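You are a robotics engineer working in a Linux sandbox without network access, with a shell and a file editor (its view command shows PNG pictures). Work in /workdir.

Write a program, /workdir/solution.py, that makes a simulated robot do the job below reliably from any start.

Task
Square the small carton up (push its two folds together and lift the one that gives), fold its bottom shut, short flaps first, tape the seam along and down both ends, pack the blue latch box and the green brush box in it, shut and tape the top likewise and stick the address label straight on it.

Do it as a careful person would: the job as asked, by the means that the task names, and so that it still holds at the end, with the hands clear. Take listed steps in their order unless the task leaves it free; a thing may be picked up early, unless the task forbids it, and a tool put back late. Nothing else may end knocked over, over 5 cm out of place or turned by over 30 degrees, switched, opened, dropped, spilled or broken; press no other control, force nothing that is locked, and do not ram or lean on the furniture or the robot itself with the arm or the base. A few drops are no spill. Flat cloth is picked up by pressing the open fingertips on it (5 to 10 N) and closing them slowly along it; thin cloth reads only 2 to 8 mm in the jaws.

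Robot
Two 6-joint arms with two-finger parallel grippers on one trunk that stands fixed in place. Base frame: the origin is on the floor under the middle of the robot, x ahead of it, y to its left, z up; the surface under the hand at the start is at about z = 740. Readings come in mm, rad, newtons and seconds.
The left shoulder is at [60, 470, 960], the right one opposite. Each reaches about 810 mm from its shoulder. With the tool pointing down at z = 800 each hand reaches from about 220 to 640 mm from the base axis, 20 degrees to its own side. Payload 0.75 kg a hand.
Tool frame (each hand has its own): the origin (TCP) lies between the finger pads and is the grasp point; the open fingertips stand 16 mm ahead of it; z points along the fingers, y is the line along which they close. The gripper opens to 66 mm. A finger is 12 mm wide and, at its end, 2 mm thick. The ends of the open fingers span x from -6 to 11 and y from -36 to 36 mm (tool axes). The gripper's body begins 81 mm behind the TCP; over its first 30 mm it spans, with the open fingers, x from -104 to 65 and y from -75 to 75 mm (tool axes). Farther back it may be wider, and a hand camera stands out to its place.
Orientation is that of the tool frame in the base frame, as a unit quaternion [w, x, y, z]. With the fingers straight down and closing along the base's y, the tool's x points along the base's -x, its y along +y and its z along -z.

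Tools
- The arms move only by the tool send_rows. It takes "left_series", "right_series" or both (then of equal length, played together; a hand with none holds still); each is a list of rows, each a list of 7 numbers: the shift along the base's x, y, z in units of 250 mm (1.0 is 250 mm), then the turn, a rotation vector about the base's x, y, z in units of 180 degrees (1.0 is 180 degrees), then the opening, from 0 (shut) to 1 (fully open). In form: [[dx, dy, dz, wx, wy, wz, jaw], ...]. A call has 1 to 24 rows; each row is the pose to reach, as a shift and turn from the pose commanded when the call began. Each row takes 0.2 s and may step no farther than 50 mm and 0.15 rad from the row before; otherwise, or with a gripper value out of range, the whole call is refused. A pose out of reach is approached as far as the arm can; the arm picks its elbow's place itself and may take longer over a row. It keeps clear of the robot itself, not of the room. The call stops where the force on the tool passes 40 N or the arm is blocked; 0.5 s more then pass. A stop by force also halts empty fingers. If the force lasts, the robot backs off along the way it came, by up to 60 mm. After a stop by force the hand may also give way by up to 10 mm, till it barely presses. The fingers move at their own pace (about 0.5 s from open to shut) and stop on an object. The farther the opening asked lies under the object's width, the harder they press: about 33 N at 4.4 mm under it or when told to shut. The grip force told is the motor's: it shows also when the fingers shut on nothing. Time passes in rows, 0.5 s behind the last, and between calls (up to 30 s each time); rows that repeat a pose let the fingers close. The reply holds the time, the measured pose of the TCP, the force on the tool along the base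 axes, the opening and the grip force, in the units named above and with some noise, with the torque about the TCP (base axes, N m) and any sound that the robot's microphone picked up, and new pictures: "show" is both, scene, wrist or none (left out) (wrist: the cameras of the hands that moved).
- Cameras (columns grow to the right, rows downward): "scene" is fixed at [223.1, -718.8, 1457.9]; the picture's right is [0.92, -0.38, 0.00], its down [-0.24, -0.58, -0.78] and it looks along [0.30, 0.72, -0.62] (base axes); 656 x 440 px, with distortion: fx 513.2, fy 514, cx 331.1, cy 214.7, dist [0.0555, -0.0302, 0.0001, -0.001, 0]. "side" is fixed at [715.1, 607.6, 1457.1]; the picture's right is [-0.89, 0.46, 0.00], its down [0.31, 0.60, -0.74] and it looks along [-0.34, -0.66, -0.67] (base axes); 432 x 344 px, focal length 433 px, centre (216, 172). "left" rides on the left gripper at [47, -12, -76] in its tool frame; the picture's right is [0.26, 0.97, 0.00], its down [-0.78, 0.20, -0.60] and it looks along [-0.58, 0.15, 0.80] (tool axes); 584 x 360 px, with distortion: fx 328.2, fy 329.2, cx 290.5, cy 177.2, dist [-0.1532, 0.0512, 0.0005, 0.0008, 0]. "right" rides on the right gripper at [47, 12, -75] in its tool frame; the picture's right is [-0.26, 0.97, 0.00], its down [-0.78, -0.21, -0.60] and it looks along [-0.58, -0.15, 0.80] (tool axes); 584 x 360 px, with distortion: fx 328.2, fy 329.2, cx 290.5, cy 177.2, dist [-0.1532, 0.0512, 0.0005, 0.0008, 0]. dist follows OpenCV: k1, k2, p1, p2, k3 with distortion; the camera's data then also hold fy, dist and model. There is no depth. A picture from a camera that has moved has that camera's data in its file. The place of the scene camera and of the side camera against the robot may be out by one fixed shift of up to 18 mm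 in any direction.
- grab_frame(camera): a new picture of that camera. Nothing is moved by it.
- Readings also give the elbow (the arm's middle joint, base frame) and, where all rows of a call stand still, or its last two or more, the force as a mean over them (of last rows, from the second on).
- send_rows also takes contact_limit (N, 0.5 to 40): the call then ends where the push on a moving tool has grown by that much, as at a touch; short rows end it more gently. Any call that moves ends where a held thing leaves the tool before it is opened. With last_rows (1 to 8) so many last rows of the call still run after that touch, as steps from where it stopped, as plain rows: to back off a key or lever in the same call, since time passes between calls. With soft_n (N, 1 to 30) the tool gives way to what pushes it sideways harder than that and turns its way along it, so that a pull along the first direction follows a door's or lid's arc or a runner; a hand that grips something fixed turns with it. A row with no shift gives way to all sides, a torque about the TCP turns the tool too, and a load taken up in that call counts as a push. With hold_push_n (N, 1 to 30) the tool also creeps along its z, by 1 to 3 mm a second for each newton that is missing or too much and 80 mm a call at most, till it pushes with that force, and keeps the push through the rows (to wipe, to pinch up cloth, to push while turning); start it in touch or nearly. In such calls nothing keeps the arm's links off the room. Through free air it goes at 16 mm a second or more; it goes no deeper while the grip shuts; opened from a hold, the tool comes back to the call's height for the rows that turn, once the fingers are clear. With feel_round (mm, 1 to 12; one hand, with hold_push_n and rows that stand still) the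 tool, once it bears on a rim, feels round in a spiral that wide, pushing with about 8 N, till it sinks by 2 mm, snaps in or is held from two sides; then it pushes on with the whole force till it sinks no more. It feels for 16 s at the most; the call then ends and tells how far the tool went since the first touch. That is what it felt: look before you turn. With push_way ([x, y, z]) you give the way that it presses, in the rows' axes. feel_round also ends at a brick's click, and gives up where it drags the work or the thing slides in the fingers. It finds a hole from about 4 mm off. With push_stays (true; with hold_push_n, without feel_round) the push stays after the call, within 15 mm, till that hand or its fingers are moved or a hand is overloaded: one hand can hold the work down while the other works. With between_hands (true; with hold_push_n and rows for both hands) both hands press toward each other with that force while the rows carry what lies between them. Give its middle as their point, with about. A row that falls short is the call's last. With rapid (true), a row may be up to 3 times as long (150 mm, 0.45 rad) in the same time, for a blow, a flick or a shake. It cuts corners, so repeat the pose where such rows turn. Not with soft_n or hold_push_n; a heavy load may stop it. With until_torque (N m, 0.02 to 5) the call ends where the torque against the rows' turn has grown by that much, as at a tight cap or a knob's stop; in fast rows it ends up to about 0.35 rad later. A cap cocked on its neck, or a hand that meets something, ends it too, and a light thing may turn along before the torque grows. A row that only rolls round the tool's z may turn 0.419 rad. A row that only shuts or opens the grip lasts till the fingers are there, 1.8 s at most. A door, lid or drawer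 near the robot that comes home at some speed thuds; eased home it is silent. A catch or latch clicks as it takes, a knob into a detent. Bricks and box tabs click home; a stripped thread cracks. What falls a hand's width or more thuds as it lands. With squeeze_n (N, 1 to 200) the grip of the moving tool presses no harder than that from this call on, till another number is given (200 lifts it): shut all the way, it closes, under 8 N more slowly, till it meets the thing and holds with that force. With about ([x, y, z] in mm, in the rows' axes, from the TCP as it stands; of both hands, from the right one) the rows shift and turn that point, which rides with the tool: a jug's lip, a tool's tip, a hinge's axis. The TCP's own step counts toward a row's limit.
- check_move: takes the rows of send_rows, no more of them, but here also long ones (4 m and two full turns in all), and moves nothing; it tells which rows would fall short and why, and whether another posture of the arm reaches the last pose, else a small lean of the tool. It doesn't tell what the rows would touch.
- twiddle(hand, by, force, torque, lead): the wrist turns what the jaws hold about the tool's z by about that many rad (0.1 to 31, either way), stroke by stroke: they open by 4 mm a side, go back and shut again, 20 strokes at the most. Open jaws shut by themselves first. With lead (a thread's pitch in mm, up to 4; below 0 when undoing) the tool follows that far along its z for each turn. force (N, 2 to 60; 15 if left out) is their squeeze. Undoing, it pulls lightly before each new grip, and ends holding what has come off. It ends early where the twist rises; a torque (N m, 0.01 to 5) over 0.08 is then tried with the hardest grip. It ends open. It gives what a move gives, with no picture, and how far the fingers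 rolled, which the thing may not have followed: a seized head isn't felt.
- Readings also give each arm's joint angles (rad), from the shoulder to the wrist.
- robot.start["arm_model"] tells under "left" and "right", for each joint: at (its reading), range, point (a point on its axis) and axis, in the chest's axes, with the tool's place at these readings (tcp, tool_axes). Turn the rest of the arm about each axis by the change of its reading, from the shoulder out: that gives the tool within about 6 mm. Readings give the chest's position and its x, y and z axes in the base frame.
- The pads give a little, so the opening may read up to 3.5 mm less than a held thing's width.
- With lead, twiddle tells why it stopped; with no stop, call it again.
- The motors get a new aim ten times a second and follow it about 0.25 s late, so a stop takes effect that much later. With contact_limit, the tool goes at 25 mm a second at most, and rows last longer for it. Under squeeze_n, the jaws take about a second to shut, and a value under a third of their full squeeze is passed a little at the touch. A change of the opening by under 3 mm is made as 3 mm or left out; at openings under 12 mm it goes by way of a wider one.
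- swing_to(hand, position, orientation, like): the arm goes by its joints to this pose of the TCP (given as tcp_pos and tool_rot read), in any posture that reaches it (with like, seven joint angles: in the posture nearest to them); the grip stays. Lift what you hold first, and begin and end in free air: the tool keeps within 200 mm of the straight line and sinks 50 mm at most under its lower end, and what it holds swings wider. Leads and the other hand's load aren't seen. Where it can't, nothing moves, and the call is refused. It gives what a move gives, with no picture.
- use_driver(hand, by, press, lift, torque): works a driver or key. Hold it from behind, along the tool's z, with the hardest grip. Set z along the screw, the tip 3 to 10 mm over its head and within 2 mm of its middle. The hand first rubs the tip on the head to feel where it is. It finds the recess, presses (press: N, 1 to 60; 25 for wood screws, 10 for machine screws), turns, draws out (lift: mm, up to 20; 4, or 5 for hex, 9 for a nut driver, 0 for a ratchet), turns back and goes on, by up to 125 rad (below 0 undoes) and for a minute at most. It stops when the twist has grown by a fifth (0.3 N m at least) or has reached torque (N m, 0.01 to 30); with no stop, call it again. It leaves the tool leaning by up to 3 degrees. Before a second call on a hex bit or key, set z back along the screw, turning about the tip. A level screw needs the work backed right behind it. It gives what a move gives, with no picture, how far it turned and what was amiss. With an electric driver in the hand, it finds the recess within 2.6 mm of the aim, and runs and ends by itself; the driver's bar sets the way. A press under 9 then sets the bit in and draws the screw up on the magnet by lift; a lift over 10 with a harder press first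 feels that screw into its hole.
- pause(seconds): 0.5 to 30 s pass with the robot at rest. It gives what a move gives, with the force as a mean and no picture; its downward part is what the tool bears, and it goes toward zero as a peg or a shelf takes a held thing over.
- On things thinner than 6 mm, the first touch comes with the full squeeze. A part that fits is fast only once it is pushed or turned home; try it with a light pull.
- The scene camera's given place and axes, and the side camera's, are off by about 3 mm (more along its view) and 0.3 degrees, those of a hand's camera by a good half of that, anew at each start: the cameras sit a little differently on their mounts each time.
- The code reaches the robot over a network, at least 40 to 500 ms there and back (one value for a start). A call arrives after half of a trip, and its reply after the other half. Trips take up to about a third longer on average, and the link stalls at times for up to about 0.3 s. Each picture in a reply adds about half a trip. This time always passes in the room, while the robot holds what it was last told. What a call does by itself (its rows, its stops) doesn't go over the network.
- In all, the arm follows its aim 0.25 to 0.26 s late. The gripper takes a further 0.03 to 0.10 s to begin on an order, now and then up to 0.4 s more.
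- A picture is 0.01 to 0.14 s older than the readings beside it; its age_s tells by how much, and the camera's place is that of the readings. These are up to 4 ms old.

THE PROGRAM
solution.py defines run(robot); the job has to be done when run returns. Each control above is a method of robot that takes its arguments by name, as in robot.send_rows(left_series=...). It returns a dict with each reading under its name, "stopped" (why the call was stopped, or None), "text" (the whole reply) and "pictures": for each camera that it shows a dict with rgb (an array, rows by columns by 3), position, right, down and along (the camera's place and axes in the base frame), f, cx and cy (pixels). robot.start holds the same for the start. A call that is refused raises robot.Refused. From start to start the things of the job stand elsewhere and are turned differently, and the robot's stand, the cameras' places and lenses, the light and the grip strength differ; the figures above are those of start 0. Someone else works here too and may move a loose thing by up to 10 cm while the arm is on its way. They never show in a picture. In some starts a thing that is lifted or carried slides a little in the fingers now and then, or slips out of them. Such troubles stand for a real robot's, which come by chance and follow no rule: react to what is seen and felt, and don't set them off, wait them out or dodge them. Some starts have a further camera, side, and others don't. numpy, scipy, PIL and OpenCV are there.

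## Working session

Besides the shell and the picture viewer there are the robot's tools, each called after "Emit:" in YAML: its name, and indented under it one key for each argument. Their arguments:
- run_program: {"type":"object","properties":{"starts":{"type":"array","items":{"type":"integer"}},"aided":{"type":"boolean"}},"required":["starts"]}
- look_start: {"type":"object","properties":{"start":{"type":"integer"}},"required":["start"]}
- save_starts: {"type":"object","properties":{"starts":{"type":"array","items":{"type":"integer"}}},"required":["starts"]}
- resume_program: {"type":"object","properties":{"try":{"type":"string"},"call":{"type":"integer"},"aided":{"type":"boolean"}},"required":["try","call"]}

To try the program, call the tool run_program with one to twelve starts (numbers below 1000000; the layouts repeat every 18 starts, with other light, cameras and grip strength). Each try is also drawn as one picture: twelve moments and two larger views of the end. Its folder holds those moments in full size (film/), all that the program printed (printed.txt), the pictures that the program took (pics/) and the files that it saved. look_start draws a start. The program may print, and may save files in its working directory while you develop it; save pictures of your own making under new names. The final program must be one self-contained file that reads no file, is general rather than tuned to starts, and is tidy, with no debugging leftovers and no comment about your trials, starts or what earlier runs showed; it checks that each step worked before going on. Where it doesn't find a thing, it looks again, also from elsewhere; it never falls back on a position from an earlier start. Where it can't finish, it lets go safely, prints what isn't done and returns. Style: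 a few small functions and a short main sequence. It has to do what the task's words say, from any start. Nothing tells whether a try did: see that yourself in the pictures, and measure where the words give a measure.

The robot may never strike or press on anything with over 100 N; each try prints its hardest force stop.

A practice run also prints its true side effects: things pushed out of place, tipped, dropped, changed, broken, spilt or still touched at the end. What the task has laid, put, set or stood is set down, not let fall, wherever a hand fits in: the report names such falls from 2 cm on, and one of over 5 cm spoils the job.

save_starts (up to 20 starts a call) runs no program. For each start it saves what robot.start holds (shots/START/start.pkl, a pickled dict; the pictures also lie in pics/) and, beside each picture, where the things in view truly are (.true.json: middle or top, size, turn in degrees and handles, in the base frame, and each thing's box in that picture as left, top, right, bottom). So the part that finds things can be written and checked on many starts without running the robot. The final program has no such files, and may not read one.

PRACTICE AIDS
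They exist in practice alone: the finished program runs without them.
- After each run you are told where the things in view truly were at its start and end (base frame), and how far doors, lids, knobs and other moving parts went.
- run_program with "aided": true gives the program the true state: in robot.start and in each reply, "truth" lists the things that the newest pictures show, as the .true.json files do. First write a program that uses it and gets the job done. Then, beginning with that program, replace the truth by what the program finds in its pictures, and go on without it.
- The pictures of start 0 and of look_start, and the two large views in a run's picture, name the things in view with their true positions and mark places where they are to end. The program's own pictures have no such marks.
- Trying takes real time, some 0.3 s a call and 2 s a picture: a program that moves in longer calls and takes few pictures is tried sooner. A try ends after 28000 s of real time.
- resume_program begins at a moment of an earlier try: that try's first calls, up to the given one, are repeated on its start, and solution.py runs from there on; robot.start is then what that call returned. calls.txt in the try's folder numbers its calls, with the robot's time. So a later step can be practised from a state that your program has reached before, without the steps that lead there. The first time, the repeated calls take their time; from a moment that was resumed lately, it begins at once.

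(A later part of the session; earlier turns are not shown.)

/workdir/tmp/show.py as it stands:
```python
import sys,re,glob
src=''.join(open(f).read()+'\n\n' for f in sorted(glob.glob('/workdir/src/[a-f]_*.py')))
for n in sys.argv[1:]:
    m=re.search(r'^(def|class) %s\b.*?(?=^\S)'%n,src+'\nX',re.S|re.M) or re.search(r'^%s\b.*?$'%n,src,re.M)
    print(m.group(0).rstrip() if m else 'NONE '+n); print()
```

```bash
cd /workdir; ls; cmp solution.py tmp/final_v3.py && echo same; wc -l solution.py src/*.py; grep -n "out of reach" src/*.py
```

```text
__pycache__
dev
pics
runs
shots
solution.py
src
start0
tmp
same
  2109 solution.py
   445 src/a_motion.py
   301 src/b_sight.py
   203 src/c_look.py
   414 src/d_plan.py
   713 src/e_job.py
    23 src/f_run.py
  4208 total
src/e_job.py:37:    check(b.found[CARTON].kind is LYING or b.things[CARTON].distance(b.found[kind.name].centre) > 0, f'the {kind.name} is out of reach')
src/e_job.py:348:    check(margin > -5, 'the tape gun has fallen out of reach')
```

```bash
cd /workdir; cat src/e_job.py
```

```text
# ---------------------------------------------------------------- the boxes

def free_box(b, box):
    """Slides a box that is hemmed in or too far off under the left fingertips; gives it as it then lies."""
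    for _ in range(3):
        room = min(grip_margins(b, *plan_grip(b, box)))
        if room > 4 + 3 * b.tries:
            break
        start, end, spot, gained = plan_freeing(b, box)
        if gained < room + 5:
            break
        b.travel({'left': moved(start, 70 * Z)}, {'left': LID_GAP / SPAN})
        b.trim('left')
        b.move({'left': start}, 8, push={'left': -8 * Z})
        b.move({'left': end}, 5)
        b.shift({'left': 70 * Z}, 10, push={'left': 0 * Z})
        box = locate(b, ['left'], spot)
    return box


def reach_box(b, kind):
    """Brings the open left hand over a box; gives the box headed as it will be held, and the hand's lean."""
    def hover(box):
        grips.append(plan_grip(b, box))
        return hover_pose(*grips[-1])

    grips = []
    box = approach(b, 'left', b.found[kind.name], hover, ready=free_box)
    planned, lean = grips[-1]
    return box.to((*box.centre[:2], nearest(box.heading, planned.heading))), lean


def take_box(b, kind):
    """Lifts a box with the left hand; gives it headed as it is held, and the hand's lean."""
    if b.tries:
        locate(b, ['left'], b.found[kind.name])
    check(b.found[CARTON].kind is LYING or b.things[CARTON].distance(b.found[kind.name].centre) > 0, f'the {kind.name} is out of reach')
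    box, lean = reach_box(b, kind)
    b.move({'left': box_pose(box, lean, 35)}, 20)
    check(b.left.miss[2] < 12, f'something is in the way to the {kind.name}')
    b.trim('left')
    b.move({'left': box_pose(box, lean)}, 12)
    check(b.left.miss[2] < 10, f'a fingertip has landed on something at the {kind.name}')
    check(2 * min(box.half) - 6 < b.grip('left', 0) < 2 * max(box.half[1:]) + 3, f'the {kind.name} is not in the fingers')
    note(b, box)
    b.take_up('left', kind.name)
    b.shift({'left': 60 * Z}, 15)
    return box, lean


def set_box(b, lean, height, spot, cant=0.):
    """Lowers the box from a height onto a spot, lets go of it and comes up again."""
    def over(up):
        return {'left': box_pose(spot, lean, up, cant)}

    arm = b.left
    b.travel(over(height))
    b.move(over(0.6 * height))
    b.trim('left')
    b.move(over(12), 15)
    b.move(over(-1), 4)
    check(arm.gap > 2 * min(spot.half) - 6 and arm.miss[2] < 20, f'the {spot.kind.name} has not got to its place')
    b.release('left', (arm.gap + 7) / SPAN)
    b.move(over(25), 8)
    b.move(over(height), 20)
    note(b, spot)


def park(b, box, lean):
    set_box(b, lean, 70, plan_parking(b, box, lean))


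def make_room(b):
    """Chooses where to work, and moves the boxes out of the way."""
    b.work, b.packing = plan_work(b)
    traffic = traffic_of(b)
    for kind in sorted(SEATS, key=lambda kind: -b.found[kind.name].centre[1]):
        if min(parking_margins(b, *plan_grip(b, b.found[kind.name]), traffic)) < 12:
            park(b, *take_box(b, kind))
    b.home('left')


def packed(b, kind):
    """Looks into the carton; gives the box if it lies there."""
    carton, colour = b.found[CARTON], kind.colours.split('/')[0]
    inside = kind._replace(colours=colour + ' table white/tan orange', shape=lambda *roll: kind.shape(*roll) + 2 * BOARD * Z)
    spot = seat(carton, kind)[0]
    views = look(b, ['left'], spot.centre, 330)
    box, seen = recognise(views, made(inside, spot.place, b.found[kind.name].angles))
    if seen and agreement(views, colour + '/tan', solids_of(box))[0] > 0.6 and carton.distance(box.points()) < 0:
        return box
    return None


def centre_box(b, box, kind):
    """Slides a packed box along the floor to the middle, out of the way of the short flaps."""
    def over(along, up):
        return {'left': box_pose(spot.block((along, aside, 0), spot.half), LEAN, up, cant)}

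    spot, cant = seat(b.found[CARTON], kind)
    off, aside = np.clip(spot.local(box.centre)[:2], (-20, -4), (20, 4))
    jaw = (2 * spot.half[1] + 12) / SPAN
    b.travel(over(off / 2, 185), {'left': jaw})
    b.move(over(off / 2, 110))
    b.trim('left')
    b.move(over(off / 2, 2), 12)
    b.grip('left', 0)
    b.move(over(-off / 2, 2), 3)
    b.grip('left', jaw)
    b.move(over(-off / 2, 185), 15)


def pack(b, kind):
    carton = b.found[CARTON]
    b.home('right')
    if not (b.tries and packed(b, kind)):
        box, lean = take_box(b, kind)
        if lean != LEAN:
            park(b, box, lean)
            box, lean = take_box(b, kind)
        set_box(b, lean, 185, *seat(carton, kind))
    for _ in range(3):
        box = packed(b, kind)
        check(box, f'the {kind.name} does not lie in the carton')
        if np.abs(carton.local(box.points())[:, 0]).max() < 54:
            break
        centre_box(b, box, kind)
    b.things.pop(kind.name, None)


# ---------------------------------------------------------------- squaring the carton up

def drag(b):
    """Slides and turns the flat carton under the right fingertips to where both hands can work on it."""
    def pressing(there, up=9):
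        return tip(there.at(75, 0, up), tilt(bearing(carton.centre - SHOULDER['right']) + there.heading - carton.heading, 0))

    for enough in (12, 10, 8, 6, 3, 0):
        carton = locate(b, ['right'], b.found[CARTON])
        margin = min(squaring_margins(b, carton))
        if carton.angles[0] > RISEN or margin > enough:
            return carton
        goal, reachable = plan_squaring(b, carton)
        if margin > reachable - 16 + enough:
            return carton
        way = [pressing(there) for there in plan_sliding(b, carton, goal)]
        b.travel({'right': pressing(carton, 50)})
        b.move({'right': way[0]}, 8, push={'right': -9 * Z})
        for leg in zip(way, way[1:]):
            lag = 9 * flat(bearing(leg[1][0] - leg[0][0]))
            b.move({'right': [moved(pose, lag) for pose in leg]}, 8)
        b.shift({'right': 40 * Z}, 10, push={'right': 0 * Z})
        note(b, goal)
    raise Failed('the carton does not slide to where the hands can square it up')


def keep_level(b, level, finger=FOLD_FINGER, within=0.7):
    for _ in range(3):
        off = level - b.right.where(finger)[2]
        if abs(off) > within:
            b.shift({'right': 0.9 * off * Z}, 5)


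def raise_fold(b, carton, higher):
    """Pushes the two folds together and lifts the one that gives, until the walls stand. False if it does not give."""
    def both(angle, out=0., up=0., left=0.):
        return {'left': stop_pose(carton, out, left), 'right': fold_pose(carton, angle, out, up)}

    def pushing(force, down=4):
        return {'left': force * carton.along - down * Z, 'right': -force * carton.along}

    start = carton.angles[0] if carton.angles[0] > RISEN else 2
    b.travel(both(start, 14, 70, 80), {'left': 0, 'right': 1})
    b.move(both(start, 12, 8, 15))
    b.trim(*HANDS)
    if start == 2:
        b.move(both(0, 12, -BOARD), 5, push={'left': -4 * Z, 'right': -8 * Z})
        level = b.right.where(FOLD_FINGER)[2] + 8.7 + higher
        b.move(both(2, 6, level - TABLE - 8.7), 5, push=pushing(0))
        keep_level(b, level)
        b.shift({h: 6 * SIDE[h] * carton.along for h in HANDS}, 4, push=pushing(8))
        keep_level(b, level)
        b.shift({h: 0 * Z for h in HANDS}, push=pushing(20))
        keep_level(b, level)
        b.move(both(13), 4)
    else:
        b.move(both(start, 12, -8), 8)
        b.move(both(start, 0, -8), 4, push=pushing(4))
    for angle in range(30, 91, 15):
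        if angle > start + 5:
            b.move(both(angle, 0, -4), 8, push=pushing(6))
        if angle == 45 and np.linalg.norm(b.right.where(FOLD_FINGER) - b.left.where()) > 362:
            b.move(both(2, 2, 0), 8, push=pushing(4))
            b.move(both(2, 20, 30, 30), push=pushing(0, 0))
            return False
    return True


def bend_walls(b, carton):
    """Pushes the walls past square and holds them down there, so that they spring back to square."""
    b.move({'right': fold_pose(carton, 90, 0, -4, 10)}, 8, push={'right': -14 * Z - 2 * carton.along})
    b.shift({'left': 40 * Z - 30 * carton.along}, push={'left': 0 * Z})
    note(b, bent(carton, 90))
    b.home('left')
    b.move({'right': [fold_pose(carton, angle, lean=8) for angle in (100, 110, 120)]}, 8, push={'right': -10 * Z})
    b.move({'right': bend_pose(carton, 122, -33)}, 4, push={'right': -12 * Z})
    low = bend_pose(carton, 135, -40)
    b.move({'right': low}, 5, push={'right': -8 * Z})
    keep_level(b, (low[0] + low[1] @ TOP_FINGER)[2], TOP_FINGER, 2)
    b.wait(6)
    b.move({'right': [bend_pose(carton, *p) for p in ((120, -25), (105, 0), (90, 20, 20))]}, 6, push={'right': 0 * Z})
    b.shift({'right': 45 * Z})


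def square_up(b):
    for higher in (0, 2, -2, 4, -3.5, 1, 0):
        carton = drag(b)
        if raise_fold(b, carton, higher):
            bend_walls(b, carton)
            check(abs(locate(b, HANDS, bent(carton, 90)).angles[0] - 90) < 12, 'the carton does not stay square')
            return
        b.home('left')
    raise Failed('neither fold of the carton gives')


def carton_of(b):
    """The carton; after a failure it is looked for anew."""
    return locate(b, HANDS, b.found[CARTON]) if b.tries else b.found[CARTON]


def stand_up(b):
    """Takes the lying carton by a bottom flap and stands it on its top flaps."""
    carton = carton_of(b)
    if carton.kind is LYING:
        b.home('left')
        b.travel({'right': pinch_pose(carton, 100, 12)}, {'right': 1})
        b.trim('right')
        b.move({'right': [pinch_pose(carton, 8, 12), pinch_pose(carton)]}, 15)
        check(1 < b.grip('right', 0) < 6, 'the flap is not in the fingers')
        b.take_up('right', CARTON)
        lifted = moved(pinch_pose(carton), 50 * Z)
        high = vec(max(380, lifted[0][0] - 40), -160, 1035)
        b.move({'right': [lifted] + [(high, rot(-carton.along, pitch) @ lifted[1]) for pitch in (45, 90)]
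                + [hang_pose(b.work, up) for up in (110, 20)]}, 15)
        b.trim('right')
        b.move({'right': hang_pose(b.work, -1)}, 6)
        b.release('right', 0.6)
        note(b, bent(b.work, 90, 0, 0, 0, 0))
        b.shift({'right': 120 * Z})
    locate(b, HANDS, b.found[CARTON])


# ---------------------------------------------------------------- the flaps

def splay(b, place):
    """Pinches both long flaps, carries the carton to a place by them and bends them outward, out of the way."""
    def both(carton, *way):
        return {h: [splay_pose(carton, h, *p) for p in way] for h in HANDS}

    carton = carton_of(b)
    bend = -carton.angles[[1, 3]].mean()
    b.travel({h: splay_pose(carton, h, bend, 52) for h in HANDS}, {h: 0.9 for h in HANDS})
    b.trim(*HANDS)
    b.move(both(carton, (bend, 0)), 15)
    b.move(both(carton, *3 * [(bend, 0)]), jaws={h: 0 for h in HANDS})
    check(all(1 < arm.gap < 6 for arm in b.arm.values()), 'the long flaps are not in the fingers')
    b.move(both(carton, (0, 0), (0, 8)), 12)
    b.move(both(place, (0, 8), (0, 0)), 12)
    note(b, made(carton.kind, place.place, [90, -40, 0, -40, 0]))
    b.move(both(place, *((bend, 0) for bend in (15, 30, 45, 60, SPLAY))), 12)
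    b.wait(1)
    b.move(both(place, (60, 0), (42, 0)), 12)
    b.move(both(place, (42, 0), (42, 0)), jaws={h: 0.5 for h in HANDS})
    b.move(both(place, (42, 50), (15, 90)))
    carton = locate(b, HANDS, b.found[CARTON])
    check(max(carton.angles[[1, 3]]) < -22, 'the long flaps do not stay out')


def crease(b, carton, hand, skew=0.):
    """Pushes a short flap in and squeezes it against its wall, so that it stays in; the other hand keeps the carton square."""
    def push(speed, *points):
        b.move({hand: [crease_pose(carton, hand, *p) for p in points]}, speed, push={hand: -3.5 * Z})
        return b.arm[hand].miss[2] < 11

    b.move({hand: crease_pose(carton, hand, -22, 55)}, 20)
    push(10, (0, 55), (25, 48), (42, 28))
    for more in (1, 4, -3, 7):
        if b.left.jaw == 0:
            b.move({'left': hold_pose(carton, 0, -more * np.sign(skew))}, 3)
        if push(8, (46, 0), (44, -18)):
            break
        push(10, (42, 28))
    else:
        raise Failed('a short flap does not go in')
    check(push(10, (42, -26), (36, -37)) and b.grip(hand, 17 / SPAN) < 26, 'a short flap does not fold down')
    b.wait(2)
    b.move({hand: crease_pose(carton, hand, 59, -18)}, 6, {hand: 1}, {hand: 0 * Z})


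def fold_short_flaps(b, carton, place):
    """Slides the carton to a place by one short flap, if that still stands, and folds first the other and then that one."""
    skew = carton.angles[0] - 90
    b.travel({'left': hold_pose(carton, 60, skew)}, {'left': 1})
    if carton.angles[4] < 25:
        b.trim('left')
        b.move({'left': hold_pose(carton, 0, skew)}, 20)
        check(1 < b.grip('left', 0) < 6, 'the short flap is not in the fingers')
        b.move({'left': hold_pose(place, 0, skew)}, 8)
        carton = note(b, carton.to(place.place))
    b.travel({'right': crease_pose(carton, 'right', -22, 95)}, {'right': 1})
    crease(b, carton, 'right', skew)
    b.grip('left', 1)
    b.move({'left': [hold_pose(carton, 50), crease_pose(carton, 'left', -22, 95)]})
    crease(b, carton, 'left')
    b.move({h: [crease_pose(carton, h, *p) for p in ((52, 10), (25, 95))] for h in HANDS}, 15)


def fold_long_flaps(b):
    def both(*way):
        return {h: [push_pose(carton, h, *p) for p in way] for h in HANDS}

    carton = locate(b, HANDS, bent(b.found[CARTON], 90, -40, 92, -40, 92))
    check(min(carton.angles[[2, 4]]) > 70, 'a short flap has sprung up')
    b.travel({h: moved(push_pose(carton, h, -65, 70), 90 * Z + 30 * SIDE[h] * carton.across) for h in HANDS}, {h: 0 for h in HANDS})
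    b.trim(*HANDS)
    b.move(both((-68, 95), (-62, 60)), 20)
    b.move(both(*((bend, 55) for bend in range(-45, 46, 15))), 12)
    b.move(both(*((bend, 50) for bend in (60, 75, 90, 100))), 10)
    b.wait(1)
    b.move(both((60, 50), (35, 55), (10, 120)), 15)
    carton = locate(b, HANDS, bent(carton, 90, 52, 92, 52, 92))
    check(min(carton.angles[[1, 3]]) > 25, 'the long flaps do not fold in')


def shut(b):
    """Folds the short flaps in, then the long ones."""
    carton = carton_of(b)
    if min(carton.angles[[2, 4]]) < 70:
        fold_short_flaps(b, carton, b.work if carton.kind is INVERTED else upright(b.work))
    fold_long_flaps(b)


# ---------------------------------------------------------------- the tape

def free_side(b, poses):
    """The way round in which the right hand has more room at the fallen gun."""
    side, margin = best((1, -1), lambda side: (b.room('right', pose, SPAN, [GUN.name]) for pose in poses(side)), 50)
    check(margin > -5, 'the tape gun has fallen out of reach')
    return side


def topple_gun(b, gun):
    """Pinches the roll of the gun that stands on edge, and tips it over toward the side that it should lie on."""
    def pinching(side, angle=0., up=0.):
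        return swung((reel.mean(axis=0) + (40 + up) * Z, frame(-Z, side * face)), foot, rot(np.cross(face, Z), angle))
< truncated lines 356-373 >
...n, side, 0, 70)}, {'right': 1})
    b.trim('right')
    b.move({'right': handle_pose(gun, side)}, 10)
    check(15 < b.grip('right', 0) < 27, 'the tape gun is not in the fingers')
    b.take_up('right', GUN.name)
    arm.load, arm.origin = grid((-50, 50), (-50, 50), [285]), handle_pose(home, -side)
    b.move({'right': [handle_pose(gun, side, *p) for p in ((25, 10), (45, 30), (50, 70))] + [dangle_pose(gun, side)]}, 10)
    b.travel({'right': dangle_pose(home, -side)})
    b.move({'right': [handle_pose(home, -side, *p) for p in ((55, 60), (58, 0), (40, 0), (20, 0), (0, 0))]}, 8)
    b.release('right', 1)
    b.move({'right': handle_pose(home, -side, 0, 100)}, 15)
    note(b, home)


def right_gun(b):
    """Finds the fallen gun and gets it to lie as it should."""
    for _ in range(4):
        gun = find_gun(b)
        if gun.kind is GUN:
            return free_side(b, lambda _: [rest_pose(gun)])
        (turn_gun_over if gun.kind is OVERTURNED else topple_gun)(b, gun)
    raise Failed('the tape gun does not lie on its side again')


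def take_gun(b):
    """Lifts the gun in an easy grip, so that it swings down until its handle bears on the hand, and then grips hard."""
    if GUN.name in b.fallen:
        right_gun(b)
    arm, gun = b.right, approach(b, 'right', b.found[GUN.name], lambda gun: rest_pose(gun, 140, 90))
    b.move({'right': rest_pose(gun, 55)}, 25)
    b.trim('right')
    b.move({'right': rest_pose(gun)}, 10)
    b.grip('right', 0, squeeze_n=14)
    check(17 < b.grip('right', 0) < 27, 'the tape gun is not in the fingers')
    b.take_up('right', GUN.name)
    b.found[GUN.name] = b.fallen.pop(GUN.name, gun)
    arm.origin = rest_pose(b.found[GUN.name])
    hold_gun(b, GRIP)
    b.move({'right': rest_pose(gun, 180)}, 8)
    b.grip('right', 0, squeeze_n=200)


def hold_gun(b, grip):
    arm, b.grasp = b.right, grip
    arm.load, arm.mass, arm.point = ((points - grip[0]) @ grip[1] for points in (GUN_HULL, GUN_MASS, 0))
    arm.weight = GUN_WEIGHT


def gauge_gun(b, carton):
    """Holds the gun up at the carton's end, and has the left camera see along the seam how it sits in the hand."""
    def grip(x):
        return GRIP[0] + (x[0], 0, x[1]), rot(Y, x[2]) @ GRIP[1]

    def shape(x):
        return p + (solids - grip(x)[0]) @ grip(x)[1] @ R.T

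    b.travel({'right': tape_pose(carton, -165, 45, 100)})
    solids, (p, R), target = held_gun(), b.right.pose, carton.at(-185, 0, TOP + 130)
    for aside in (-9, -14, -4):
        views = look(b, ['left'], target, 320, 68, aside + side_toward('left', target, -carton.along), 0)
        x = fit(views, HELD_GUN, shape, np.zeros(3), vec(6, 4, 2.5)) if views else None
        if views and np.greater(agreement(views, HELD_GUN, shape(x)), (0.5, 200)).all():
            return hold_gun(b, grip(x))
    raise Failed('the tape gun does not sit in the hand as it should')


def put_back(b, hand):
    """Sets what a hand holds down where it belongs."""
    arm = b.arm[hand]
    name, origin = arm.holds, arm.origin
    b.shift({hand: 40 * Z}, 5, push={hand: 0 * Z})
    b.travel({hand: moved(origin, 175 * Z)})
    b.move({hand: moved(origin, 20 * Z)}, 8)
    arm.weight = 0
    b.move({hand: origin}, 5)
    b.release(hand, 1)
    note(b, b.found[name])
    b.move({hand: moved(origin, -90 * origin[1][:, 2])}, 20)


def tidy_gun(b):
    """If the gun has slipped out of the hand, takes it back to its place."""
    if GUN.name in b.fallen:
        take_gun(b)
        put_back(b, 'right')
        b.home('right')


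def roll(b, carton, way, along=0., down=0., speed=4):
    """Takes the gun's roller through (along, up, pitch), pushing as hard as told or as the grip bears.
    Gives how far along and up it has got."""
    arm = b.right
    while abs(along) > 4 and abs(prying(way[-1][2], along, down, b.grasp)) > 46 * arm.squeeze:
        along *= 0.97
    poses = [tape_pose(carton, *p, flex(prying(p[2], along, down, b.grasp), arm.squeeze), b.grasp) for p in way]
    b.move({'right': poses}, speed, push={'right': along * carton.along - down * Z})
    p, R = arm.pose
    axle = R @ b.grasp[1][2]
    return carton.local(p + rot(axle, flex(arm.torque @ axle, arm.squeeze)) @ R @ arm.point)[::2] - (0, TOP)


def hold_down(b, pose, jaw):
    b.move({'left': moved(pose, 15 * Z)}, 10)
    b.move({'left': pose}, 5, {'left': jaw}, {'left': -16 * Z})
    check(abs(b.left.miss[2]) < 7, 'the long flaps do not lie flat')


def start_tape(b, carton, skew):
    """Rolls the tape up the right-hand wall, until it is heard to unwind twice, and draws it onto the seam.
    The gun points at the wall as far as there is room, so that it can push hard."""
    wall, b.heard = end_of(carton, 'right', skew), ''
    pitch, _ = best((140, 130, 120, 110), lambda pitch: wall_margins(b, wall, pitch, b.grasp), 10)
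    for force, down in ((6, 54), (7.5, 58), (9, 58)):
        roll(b, wall, [(-150, -down, pitch)], speed=15)
        b.trim('right')
        roll(b, wall, [(-124, -down, pitch)], force)
        b.wait(1)
        roll(b, wall, [(-124, -5, pitch)], force)
        if b.heard.count('rip') > 1:
            break
        roll(b, wall, [(-150, -8, pitch)])
    check(b.heard.count('rip') > 1, 'the tape does not stick')
    roll(b, wall, [(-124, -5, 110)], 3, speed=8)
    roll(b, carton, [(-122, 10, 105), (-114, 18, 100), (-103, 17, 98)], 2)
    roll(b, carton, [(-94, 12, 98)], 1, 8)
    roll(b, carton, [(-50, 12, 100)], 2, 8, 5)


def draw_tape(b, carton):
    """Draws the tape along the seam and feels its way over the edge; gives how far along and up that edge is."""
    roll(b, carton, [(30, 12, 92)], 0, 8, 10)
    roll(b, carton, [(75, 12, 50)], 0, 7, 10)
    _, top = roll(b, carton, [(100, 12, 31)], 0, 5, 6)
    along, level = 108, 12
    for _ in range(14):
        drop = top - roll(b, carton, [(along, level, 31)], 0, 5)[1]
        if drop > 23:
            return along, top
        along += 5 if drop < 6 else 2 if drop < 12 else -2
        level -= 5 * (drop >= 6)
    raise Failed('the roller does not get over the edge')


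def cut_tape(b, carton, along, top):
    """Rolls the tape down the left-hand wall, and tips the gun until its blade bears and the tape is heard to part."""
    b.heard = ''
    along, _ = roll(b, carton, [(along - 3, top - 24, 31)], -6)
    along, _ = roll(b, carton, [(along, top - 52, 31)], -6, 0, 5)
    for down in (43, 34, 49):
        roll(b, carton, [(along, top - down, 35)], -5, 0, 5)
        for pitch in (47, 54, 61, 68):
            roll(b, carton, [(along, top - down, pitch)], -4, 0, 6)
            if b.heard.endswith('snap'):
                roll(b, carton, [(along + 10, top - down - 4, pitch), (along + 35, top - down, pitch)], speed=5)
                return
    raise Failed('the tape is not cut')


def tape_shows(b, hand, carton):
    """Whether a hand's camera sees tape, redder or glossier than card, from the seam's middle to well down that hand's end."""
    def tone(along, down, across):
        points = [carton.at(SIDE[hand] * along, across + a, TOP - down - d) for a, d in grid(range(-8, 9, 4), (-1, 0, 1))]
        pixels = view.project(np.array(points))
        return np.median(sample(tones, pixels, 1)) if sample(np.uint8(view.free), pixels).all() else np.nan

    target = carton.at(SIDE[hand] * LONG / 2, 0, 15)
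    side = side_toward(hand, target, -SIDE[hand] * carton.along)
    spots = [(along, 0) for along in range(103, 0, -20)] + [(LONG / 2 + BOARD, down) for down in (15, 28)]
    for view in look(b, [hand], target, 260, 48, 0.75 * side):
        tones = cv2.blur(np.log(view.rgb) @ (1.25, -1, 0), (3, 3))
        if any(tone(*spot, 0) < (tone(*spot, -45) + tone(*spot, 45)) / 2 + 0.042 for spot in spots):
            return False
    return True


def is_taped(b):
    carton = locate(b, HANDS, b.found[CARTON])
    return min(carton.angles[[1, 3]]) > 68 and all(tape_shows(b, hand, carton) for hand in HANDS)


def tape(b):
    """Tapes the seam along and down both ends, while the left hand holds the flaps down."""
    if b.tries and is_taped(b):
        return
    carton = b.found[CARTON]
    skew = np.clip(carton.angles[0] - 90, -2.5, 2.5)
    b.home('left')
    take_gun(b)
    gauge_gun(b, carton)
    b.travel({'left': roof_pose(carton, 85)}, {'left': 1})
    b.trim('left')
    hold_down(b, roof_pose(carton), 0.5)
    carton = note(b, bent(carton, 90, 90, 90, 90, 90))
    start_tape(b, carton, skew)
    b.shift({'left': 25 * Z}, 10, push={'left': 0 * Z})
    b.shift({'left': 30 * Z + 50 * carton.along + 40 * carton.across}, 25)
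    b.travel({'left': side_pose(carton, 50, 30)}, {'left': 0})
    hold_down(b, side_pose(carton), 0)
    cut_tape(b, end_of(carton, 'left', skew), *draw_tape(b, carton))
    b.shift({'left': 25 * Z}, 10, push={'left': 0 * Z})
    b.shift({'left': 60 * Z + 130 * carton.across + 30 * carton.along}, 30, {'left': 1})
    b.home('left')
    put_back(b, 'right')
    check(is_taped(b), 'the tape does not run along the seam and down both ends')


# ---------------------------------------------------------------- turning the carton over

def turn_over(b):
    """Clamps the carton between two opposite edges, turns it onto its bottom and carries it to where it is packed."""
    def both(*way):
        return {h: [clamp_pose(carton, h, *p) for p in way] for h in HANDS}

    def pressing(force, yaw=0):
        return {h: -SIDE[h] * force * flat(carton.heading - diagonal + yaw) for h in HANDS}

    carton, diagonal = carton_of(b), bearing((LONG / 2 + BOARD, WIDE / 2 + BOARD))
    if carton.kind is INVERTED:
        b.travel({h: clamp_pose(carton, h, 940, 0, 45, 60) for h in HANDS}, {h: 1 for h in HANDS})
        b.move(both((844, 0, 30, 45)), 20)
        b.trim(*HANDS)
        b.move(both((844, 0, 30, 2)), 6, push=pressing(14))
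        b.move(both((870, 0, 30, 2)), 8)
        b.move(both((955, 0, 10), (955, 90, 0)), 11)
        b.move(both((955, 180, -10), (835, 180, -35, 2, -10)), 11, push=pressing(14, -10))
        b.move(both((812, 180, -35, 2, -10)), 5)
        b.move(both((814, 180, -35, 12, -10)), 6, push=pressing(0))
        b.move(both((816, 180, -35, 50, -10), (960, 180, -55, 60, -10)))
        carton = made(UPRIGHT, carton.place - (0, 0, 2 * diagonal + 10), [90, 0, 0, 0, 0])
    carton = locate(b, HANDS, carton)
    b.home('left')
    b.travel({'right': carry_pose(carton, 70)}, {'right': 0.8})
    b.move({'right': carry_pose(carton)}, 15)
    check(1 < b.grip('right', 0) < 6, 'the flap is not in the fingers')
    way = [carry_pose(carton.to(place), 12) for place in np.linspace(carton.place, b.packing.place, 4)]
    b.move({'right': way + [carry_pose(b.packing)]}, 15)
    b.grip('right', 0.6)
    b.shift({'right': 70 * Z})
    locate(b, HANDS, carton.to(b.packing.place))


# ---------------------------------------------------------------- the label

def make_way(b, carton, hand, pitch):
    """Slides the shut carton under the right fingertips, if it stands in the way of the hand that takes the label."""
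    for _ in range(2):
        if peeling_room(b, carton, pitch) > 12:
            break
        goal = plan_labelling(b, carton, hand, pitch)
        b.home('left')
        b.travel({'right': slide_pose(carton, 50)}, {'right': 1})
        b.move({'right': slide_pose(carton)}, 8, push={'right': -9 * Z})
        b.move({'right': moved(slide_pose(goal), 9 * flat(bearing(goal.centre - carton.centre)))}, 6)
        b.shift({'right': 50 * Z}, 10, push={'right': 0 * Z})
        carton = locate(b, HANDS, goal)
    return carton


def peel_label(b, hand, pitch):
    """Pinches the label's free end and peels it off the feeder."""
    b.home(*HANDS)
    label = approach(b, hand, b.found[LABEL.name], lambda label: peel_pose(label, pitch, -45, 60), 0.7)
    b.move({hand: peel_pose(label, pitch, -20, 0)}, 15)
    b.trim(hand)
    b.move({hand: peel_pose(label, pitch, 0, -3)}, 10)
    b.move({hand: peel_pose(label, pitch, 0, 7)}, 3, {hand: 0.15})
    b.grip(hand, 0)
    b.take_up(hand, LABEL.name)
    b.arm[hand].load = grid((-38, 38), (-45, 0), [105])
    b.move({hand: peel_pose(label, pitch, 10, 40)}, 5)
    b.move({hand: peel_pose(label, pitch, 20, 130)}, 8)


def stick_label(b):
    """Lays the label lengthwise on a top flap, free end first, and dabs it down with the other hand."""
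    def dab(along):
        b.move({other: dab_pose(carton, hand, along, 18)}, 15)
        b.move({other: dab_pose(carton, hand, along)}, 4, push={other: -6 * Z})

    def lift():
        b.shift({other: 22 * Z}, 8, push={other: 0 * Z})

    hand, pitch = plan_label(b)
    carton, other = make_way(b, carton_of(b), hand, pitch), OTHER[hand]
    peel_label(b, hand, pitch)
    b.travel({hand: lay_pose(carton, hand, 40, 120)})
    b.move({hand: lay_pose(carton, hand, 25, 65)}, 12)
    b.trim(hand)
    b.move({hand: [lay_pose(carton, hand, *p) for p in ((25, 50), (32, 35), (37, 20), (39, 7))]}, 5)
    b.travel({other: dab_pose(carton, hand, -35, 70)}, {other: 0})
    b.trim(other)
    for along in (-40, -15):
        dab(along)
        lift()
    dab(0)
    b.move({hand: lay_pose(carton, hand, 39, 9)}, 5)
    b.release(hand, 0.15)
    b.move({hand: [lay_pose(carton, hand, 50, 9), lay_pose(carton, hand, 75, 12)]}, 4)
    b.move({hand: lay_pose(carton, hand, 150, 60)}, 20)
    b.home(hand)
    for along in (25, 48):
        lift()
        dab(along)
    b.shift({other: 60 * Z}, 15, push={other: 0 * Z})
    label = locate(b, [other], made(STUCK, (*carton.at(0, 35 * SIDE[hand])[:2], carton.heading)))
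    b.home(other)
    check(abs(label.heading - carton.heading) < 8, 'the label is stuck on askew')


# ---------------------------------------------------------------- the job

def let_go(b):
    """Stops pushing, sets down what the hands hold and takes them clear."""
    b.shift({h: 0 * Z for h in HANDS}, push={h: 0 * Z for h in HANDS})
    for hand, arm in b.arm.items():
        if not arm.holds:
            b.release(hand, min(1, (arm.gap + 12) / SPAN))
            b.move({hand: moved(arm.goal, 50 * Z - 40 * arm.goal[1][:, 2])}, 15, push={hand: 0 * Z})
            b.home(hand)
    for hand, arm in b.arm.items():
        if arm.holds:
            put_back(b, hand)
            b.home(hand)


JOB = (('find the things', survey),
       ('make room', make_room),
       ('square the carton up', square_up),
       ('stand it on its head', stand_up),
       ('open the bottom out', lambda b: splay(b, b.work)),
       ('fold the bottom shut', shut),
       ('tape the bottom', tape),
       ('put the tape gun back', tidy_gun),
       ('turn the carton over', turn_over),
       ('open the top out', lambda b: splay(b, b.packing)),
       ('pack the blue box', lambda b: pack(b, BLUE)),
       ('pack the green box', lambda b: pack(b, GREEN)),
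       ('fold the top shut', shut),
       ('tape the top', tape),
       ('stick the label on', stick_label),
       ('put the tape gun back', tidy_gun))
```

```bash
cd /workdir; sed -n 343,392p src/e_job.py; cat src/f_run.py; python3 tmp/show.py find_gun handle_pose dangle_pose rest_pose best; for s in 230 243; do echo == $s; cat runs/075_start$s/printed.txt; ls runs/075_start$s/pics | tail -12; tail -25 runs/075_start$s/calls.txt | cut -c1-150; done
```

```text
# ---------------------------------------------------------------- the tape

def free_side(b, poses):
    """The way round in which the right hand has more room at the fallen gun."""
    side, margin = best((1, -1), lambda side: (b.room('right', pose, SPAN, [GUN.name]) for pose in poses(side)), 50)
    check(margin > -5, 'the tape gun has fallen out of reach')
    return side


def topple_gun(b, gun):
    """Pinches the roll of the gun that stands on edge, and tips it over toward the side that it should lie on."""
    def pinching(side, angle=0., up=0.):
        return swung((reel.mean(axis=0) + (40 + up) * Z, frame(-Z, side * face)), foot, rot(np.cross(face, Z), angle))

    reel = solids_of(gun)[0]
    face, foot = unit(reel[1] - reel[0]), vec(*reel[::2, :2].mean(axis=0), TABLE)
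    side = free_side(b, lambda side: [pinching(side), pinching(side, 36)])
    b.travel({'right': pinching(side, 0, 70)}, {'right': 1})
    b.trim('right')
    b.move({'right': pinching(side)}, 10)
    check(b.grip('right', 0) > 40, 'the roll of tape is not in the fingers')
    b.move({'right': [pinching(side, angle) for angle in (12, 24, 36)]}, 8)
    b.grip('right', 1)
    b.move({'right': pinching(side, 36, 90)}, 10)


def turn_gun_over(b, gun):
    """Lifts the overturned gun by the end of its handle until it hangs, and lays it down the other way, at its place."""
    arm, home = b.right, b.fallen[GUN.name]
    side = free_side(b, lambda side: [handle_pose(gun, side), handle_pose(home, -side)])
    b.travel({'right': handle_pose(gun, side, 0, 70)}, {'right': 1})
    b.trim('right')
    b.move({'right': handle_pose(gun, side)}, 10)
    check(15 < b.grip('right', 0) < 27, 'the tape gun is not in the fingers')
    b.take_up('right', GUN.name)
    arm.load, arm.origin = grid((-50, 50), (-50, 50), [285]), handle_pose(home, -side)
    b.move({'right': [handle_pose(gun, side, *p) for p in ((25, 10), (45, 30), (50, 70))] + [dangle_pose(gun, side)]}, 10)
    b.travel({'right': dangle_pose(home, -side)})
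    b.move({'right': [handle_pose(home, -side, *p) for p in ((55, 60), (58, 0), (40, 0), (20, 0), (0, 0))]}, 8)
    b.release('right', 1)
    b.move({'right': handle_pose(home, -side, 0, 100)}, 15)
    note(b, home)


def right_gun(b):
    """Finds the fallen gun and gets it to lie as it should."""
    for _ in range(4):
        gun = find_gun(b)
        if gun.kind is GUN:
            return free_side(b, lambda _: [rest_pose(gun)])
def attempt(b, name, step):
    """Does a step; after a failure the hands let go, and it is tried anew."""
    for b.tries in range(4):
        try:
            step(b)
            return True
        except (Failed, ValueError, b.robot.Refused) as trouble:
            print(f'Trying to {name}: {trouble}.')
        for _ in range(3):
            with contextlib.suppress(Failed, b.robot.Refused):
                let_go(b)
                break
    return False


def run(robot):
    b = Body(robot)
    for done, (name, step) in enumerate(JOB):
        if not attempt(b, name, step):
            print('Not done:', '; '.join(name for name, _ in JOB[done:]))
            return
    b.home(*HANDS)
    print('The carton is packed, taped and labelled.')
def find_gun(b):
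    """Finds the fallen gun, however it lies, round where it was last but not far beyond where it belongs."""
    limit = solids_of(b.fallen[GUN.name])[..., 1].min() - 70
    middle, views = np.clip(b.found[GUN.name].centre, (430, limit + 250, TABLE), (560, -50, TABLE)), []
    for spot in ((-80, -170, 0), (110, -120, 0), (-20, 130, 0)):
        views += look(b, ['right'], middle + spot, 470, 10 * b.tries)
    for reach in (360, 220):
        shown, (x, y, _) = apart(b, views, GUN), middle
        gun, _ = clearest(shown, [search(shown, kind, (x - reach, x + reach), (max(limit, y - reach), y + reach), (-180, 180))
                                  for kind in (GUN, OVERTURNED, ON_ROLL, ON_ROLLER)])
        middle = bounds(note(b, gun)).centre
        views += look(b, ['right'], middle, 330, 15, 90 - reach / 3)
    return locate(b, ['right'], gun)

def handle_pose(gun, side, rise=0., up=0.):
    """The right hand on the end of the gun's handle, closing either way round, with that end raised about the roller."""
    point = solids_of(gun)[-1, :4].mean(axis=0) + 25 * gun.along + 3 * Z - gun.centre
    return gun.centre + rot(gun.across, -rise) @ point + up * Z, leaning(-gun.along, 10 + 0.4 * rise, side * gun.across)

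def dangle_pose(gun, side):
    """The same grip, with the gun hanging straight down."""
    return vec(*handle_pose(gun, side, 50)[0][:2], TABLE + 315), frame(-Z, side * gun.across)

def rest_pose(gun, up=0., ahead=0.):
    """The right hand on the handle of the lying tape gun."""
    return gun.at(ahead - 190, -31, up + 2), leaning(-gun.along, 10, gun.across)

def best(options, margins, enough):
    """The first option with margins of at least enough, or else the one whose least margin is largest."""
    choice, top = None, -np.inf
    for option in options:
        least = enough
        for margin in margins(option):
            least = min(least, margin)
            if least <= top:
                break
        else:
            choice, top = option, least
            if top >= enough:
                break
    return choice, top

== 230
Trying to tape the bottom: the tape gun has slipped out of the right hand.
Trying to tape the bottom: the tape gun has fallen out of reach.
Trying to tape the bottom: the tape gun has fallen out of reach.
Trying to tape the bottom: the tape gun has fallen out of reach.
Not done: tape the bottom; put the tape gun back; turn the carton over; open the top out; pack the blue box; pack the green box; fold the top shut; tape the top; stick the label on; put the tape gun back
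352_right.json
352_right.png
354_right.json
354_right.png
357_right.json
357_right.png
359_right.json
359_right.png
361_right.json
361_right.png
363_right.json
363_right.png
299 816.0 s send_rows
300 821.3 s send_rows
301 821.5 s grab_frame
302 821.7 s grab_frame
303 827.2 s send_rows
304 831.3 s send_rows
305 831.4 s grab_frame
306 835.6 s send_rows
307 835.8 s grab_frame
308 838.7 s send_rows
309 838.8 s grab_frame
310 857.8 s send_rows
311 857.9 s grab_frame
312 867.8 s send_rows
313 867.9 s grab_frame
314 871.2 s send_rows
315 871.4 s grab_frame
316 873.0 s send_rows
317 874.4 s send_rows
318 876.9 s send_rows
319 879.1 s send_rows
320 880.6 s send_rows
321 883.0 s send_rows
322 886.8 s send_rows
323 890.4 s send_rows
== 243
Trying to tape the bottom: the tape gun has slipped out of the right hand.
Trying to tape the bottom: the tape gun has fallen out of reach.
Trying to tape the bottom: the tape gun has fallen out of reach.
Trying to tape the bottom: the tape gun has fallen out of reach.
Not done: tape the bottom; put the tape gun back; turn the carton over; open the top out; pack the blue box; pack the green box; fold the top shut; tape the top; stick the label on; put the tape gun back
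336_right.json
336_right.png
338_right.json
338_right.png
340_right.json
340_right.png
342_right.json
342_right.png
344_right.json
344_right.png
347_right.json
347_right.png
283 762.0 s send_rows
284 767.1 s send_rows
285 767.2 s grab_frame
286 767.5 s grab_frame
287 772.8 s send_rows
288 777.5 s send_rows
289 777.6 s grab_frame
290 782.4 s send_rows
291 782.5 s grab_frame
292 785.8 s send_rows
293 785.9 s grab_frame
294 804.1 s send_rows
295 804.2 s grab_frame
296 816.9 s send_rows
297 817.1 s grab_frame
298 820.3 s send_rows
299 820.4 s grab_frame
300 822.0 s send_rows
301 823.5 s send_rows
302 825.9 s send_rows
303 828.1 s send_rows
304 829.5 s send_rows
305 832.0 s send_rows
306 835.6 s send_rows
307 839.2 s send_rows
```

```bash
cd /workdir; cat tmp/off.py; cat tmp/pp.py; cat tmp/tapes.py; cat dev/mk.py
```

```text
import sys, glob, json, pickle, importlib.util, time, numpy as np, cv2
np.set_printoptions(precision=2, suppress=True, linewidth=200)
def load(p, n):
    s = importlib.util.spec_from_file_location(n, p); m = importlib.util.module_from_spec(s); s.loader.exec_module(m); return m
class R:
    def __init__(s, st): s.start = pickle.load(open(f'shots/{st}/start.pkl', 'rb'))
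def view(S, b, f):
    d = json.load(open(f[:-4] + '.json')); d = {k: np.array(v) if isinstance(v, list) else v for k, v in d.items()}
    d['rgb'] = cv2.imread(f)[..., ::-1]; arm = b.arm[f[:-4].split('_')[-1]]
    Rm = S.axes_of(d) @ arm.lens[1].T; arm.q = S.inverse(arm.hand, (d['position'] - Rm @ arm.lens[0], Rm)); arm.gap = 66
    return S.View(arm, d)
def surveyed(S, run, st):
    b = S.Body(R(st)); fs = [f for f in sorted(glob.glob(f'runs/{run}_start{st}/pics/*.png')) if '/000_' not in f][:19]
    views = [view(S, b, f) for f in fs]
    S.sweep = lambda b: views[:5]; S.calibration_views = lambda b, h, c: [v for v in views[5:] if v.arm.hand == h]; b.home = lambda *a: None
    S.survey(b); return b
if __name__ == '__main__':
    for st in sys.argv[2:]:
        for n, p in (('old', 'tmp/final_v2.py'), ('new', 'solution.py')):
            if n not in sys.argv[1]: continue
            S = load(p, n)
            try:
                b = surveyed(S, '066', st)
                print(st, n, *[np.median(a.casts, axis=0) for a in b.arm.values()], *[np.round(b.found[k].place, 0) for k in ('carton', 'label', 'tape gun', 'blue box', 'green box')], b.front, b.edge, flush=True)
            except Exception as e: print(st, n, repr(e), flush=True)
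import sys, glob, numpy as np, cv2
ims=[]
for a in sys.argv[2:]:
    r,s,ns=a.split(':')
    for n in ns.split(','):
        f=glob.glob(f'runs/{r}_start{s}/pics/{int(n):03d}_*.png')[0]
        im=cv2.imread(f).astype(float); im=np.uint8(np.clip((im/np.percentile(im,98))**.7*240,0,255)); im=cv2.resize(im,(380,234),interpolation=cv2.INTER_AREA)
        cv2.putText(im,f'{s} {n}',(4,16),0,.55,(0,0,255),2); ims.append(im)
C=int(sys.argv[1])
while len(ims)%C: ims.append(ims[0]*0)
cv2.imwrite('tmp/a.png',np.vstack([np.hstack(ims[i:i+C]) for i in range(0,len(ims),C)]))
import sys, glob, json, numpy as np, cv2
run=sys.argv[1]; starts=sys.argv[2].split(',')
rows=[]
for s in starts:
    fs=sorted(glob.glob(f'runs/{run}_start{s}/pics/*_left.png')+glob.glob(f'runs/{run}_start{s}/pics/*_right.png'))
    J=[json.load(open(f[:-4]+'.json')) for f in fs]
    n=[int(f.split('/')[-1][:3]) if f.split('/')[-1][3]=='_' else int(f.split('/')[-1][:4]) for f in fs]
    sel=[]
    for i in range(3,len(fs)):
        if [f.split('_')[-1][0] for f in fs[i-3:i+1]]==list('lrlr') and n[i-2]==n[i-3]+1 and n[i]>n[i-1]+1 and n[i]-n[i-3]<14 and n[i]>200: sel.append(i)
    print(s,[(n[i-1],n[i],round(J[i-1]['along'][2],2),round(J[i]['along'][2],2)) for i in sel])
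    for i in sel:
        for k in (i-1,i):
            im=cv2.imread(fs[k])[0:330,142:442].astype(float)
            im=cv2.GaussianBlur(im,(0,0),1.)+3; g=im.mean(2,keepdims=True); im=np.uint8(np.clip((im/g)**1.5*(g/np.percentile(g,96))**.35*190,0,255)); im=cv2.resize(im,None,fx=.7,fy=.7,interpolation=cv2.INTER_AREA)
            cv2.putText(im,f'{s} {n[k]}{fs[k].split("_")[-1][0]}',(4,16),0,.55,(0,255,255),2); rows.append(im)
C=int(sys.argv[3]) if len(sys.argv)>3 else 4
while len(rows)%C: rows.append(rows[0]*0)
cv2.imwrite('tmp/a.png',np.vstack([np.hstack(rows[i:i+C]) for i in range(0,len(rows),C)]))
# usage: mk.py LAST TRIES [run:start:mark ...]      builds the practice program;   mk.py final   builds the real one
import sys, glob, base64, pickle, os, py_compile, zlib
parts = sorted(glob.glob('/workdir/src/[a-e]_*.py'))
if sys.argv[1] == 'final': out = '\n\n'.join(open(f).read() for f in parts + ['/workdir/src/f_run.py'])
else:
    out = '\n\n'.join(open(f).read() for f in parts + ['/workdir/dev/tools.py'] + ([os.environ['X']] if os.environ.get('X') else [])); sts = []
    for a in sys.argv[3:]:
        r, s, m = a.split(':'); d = '/workdir/runs/%03d_start%s' % (int(r), s); sts.append(pickle.load(open(d + '/mark_%s.pkl' % m, 'rb'))); print('resume', d.split('/')[-1], 'call', sts[-1]['n'])
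    out += 'LAST, TRIES = %s, %s\nRESUME = %r\n' % (sys.argv[1], sys.argv[2], base64.b64encode(zlib.compress(pickle.dumps(sts))).decode() if sts else None)
open('/workdir/solution.py', 'w').write(out); py_compile.compile('/workdir/solution.py', doraise=True)
```

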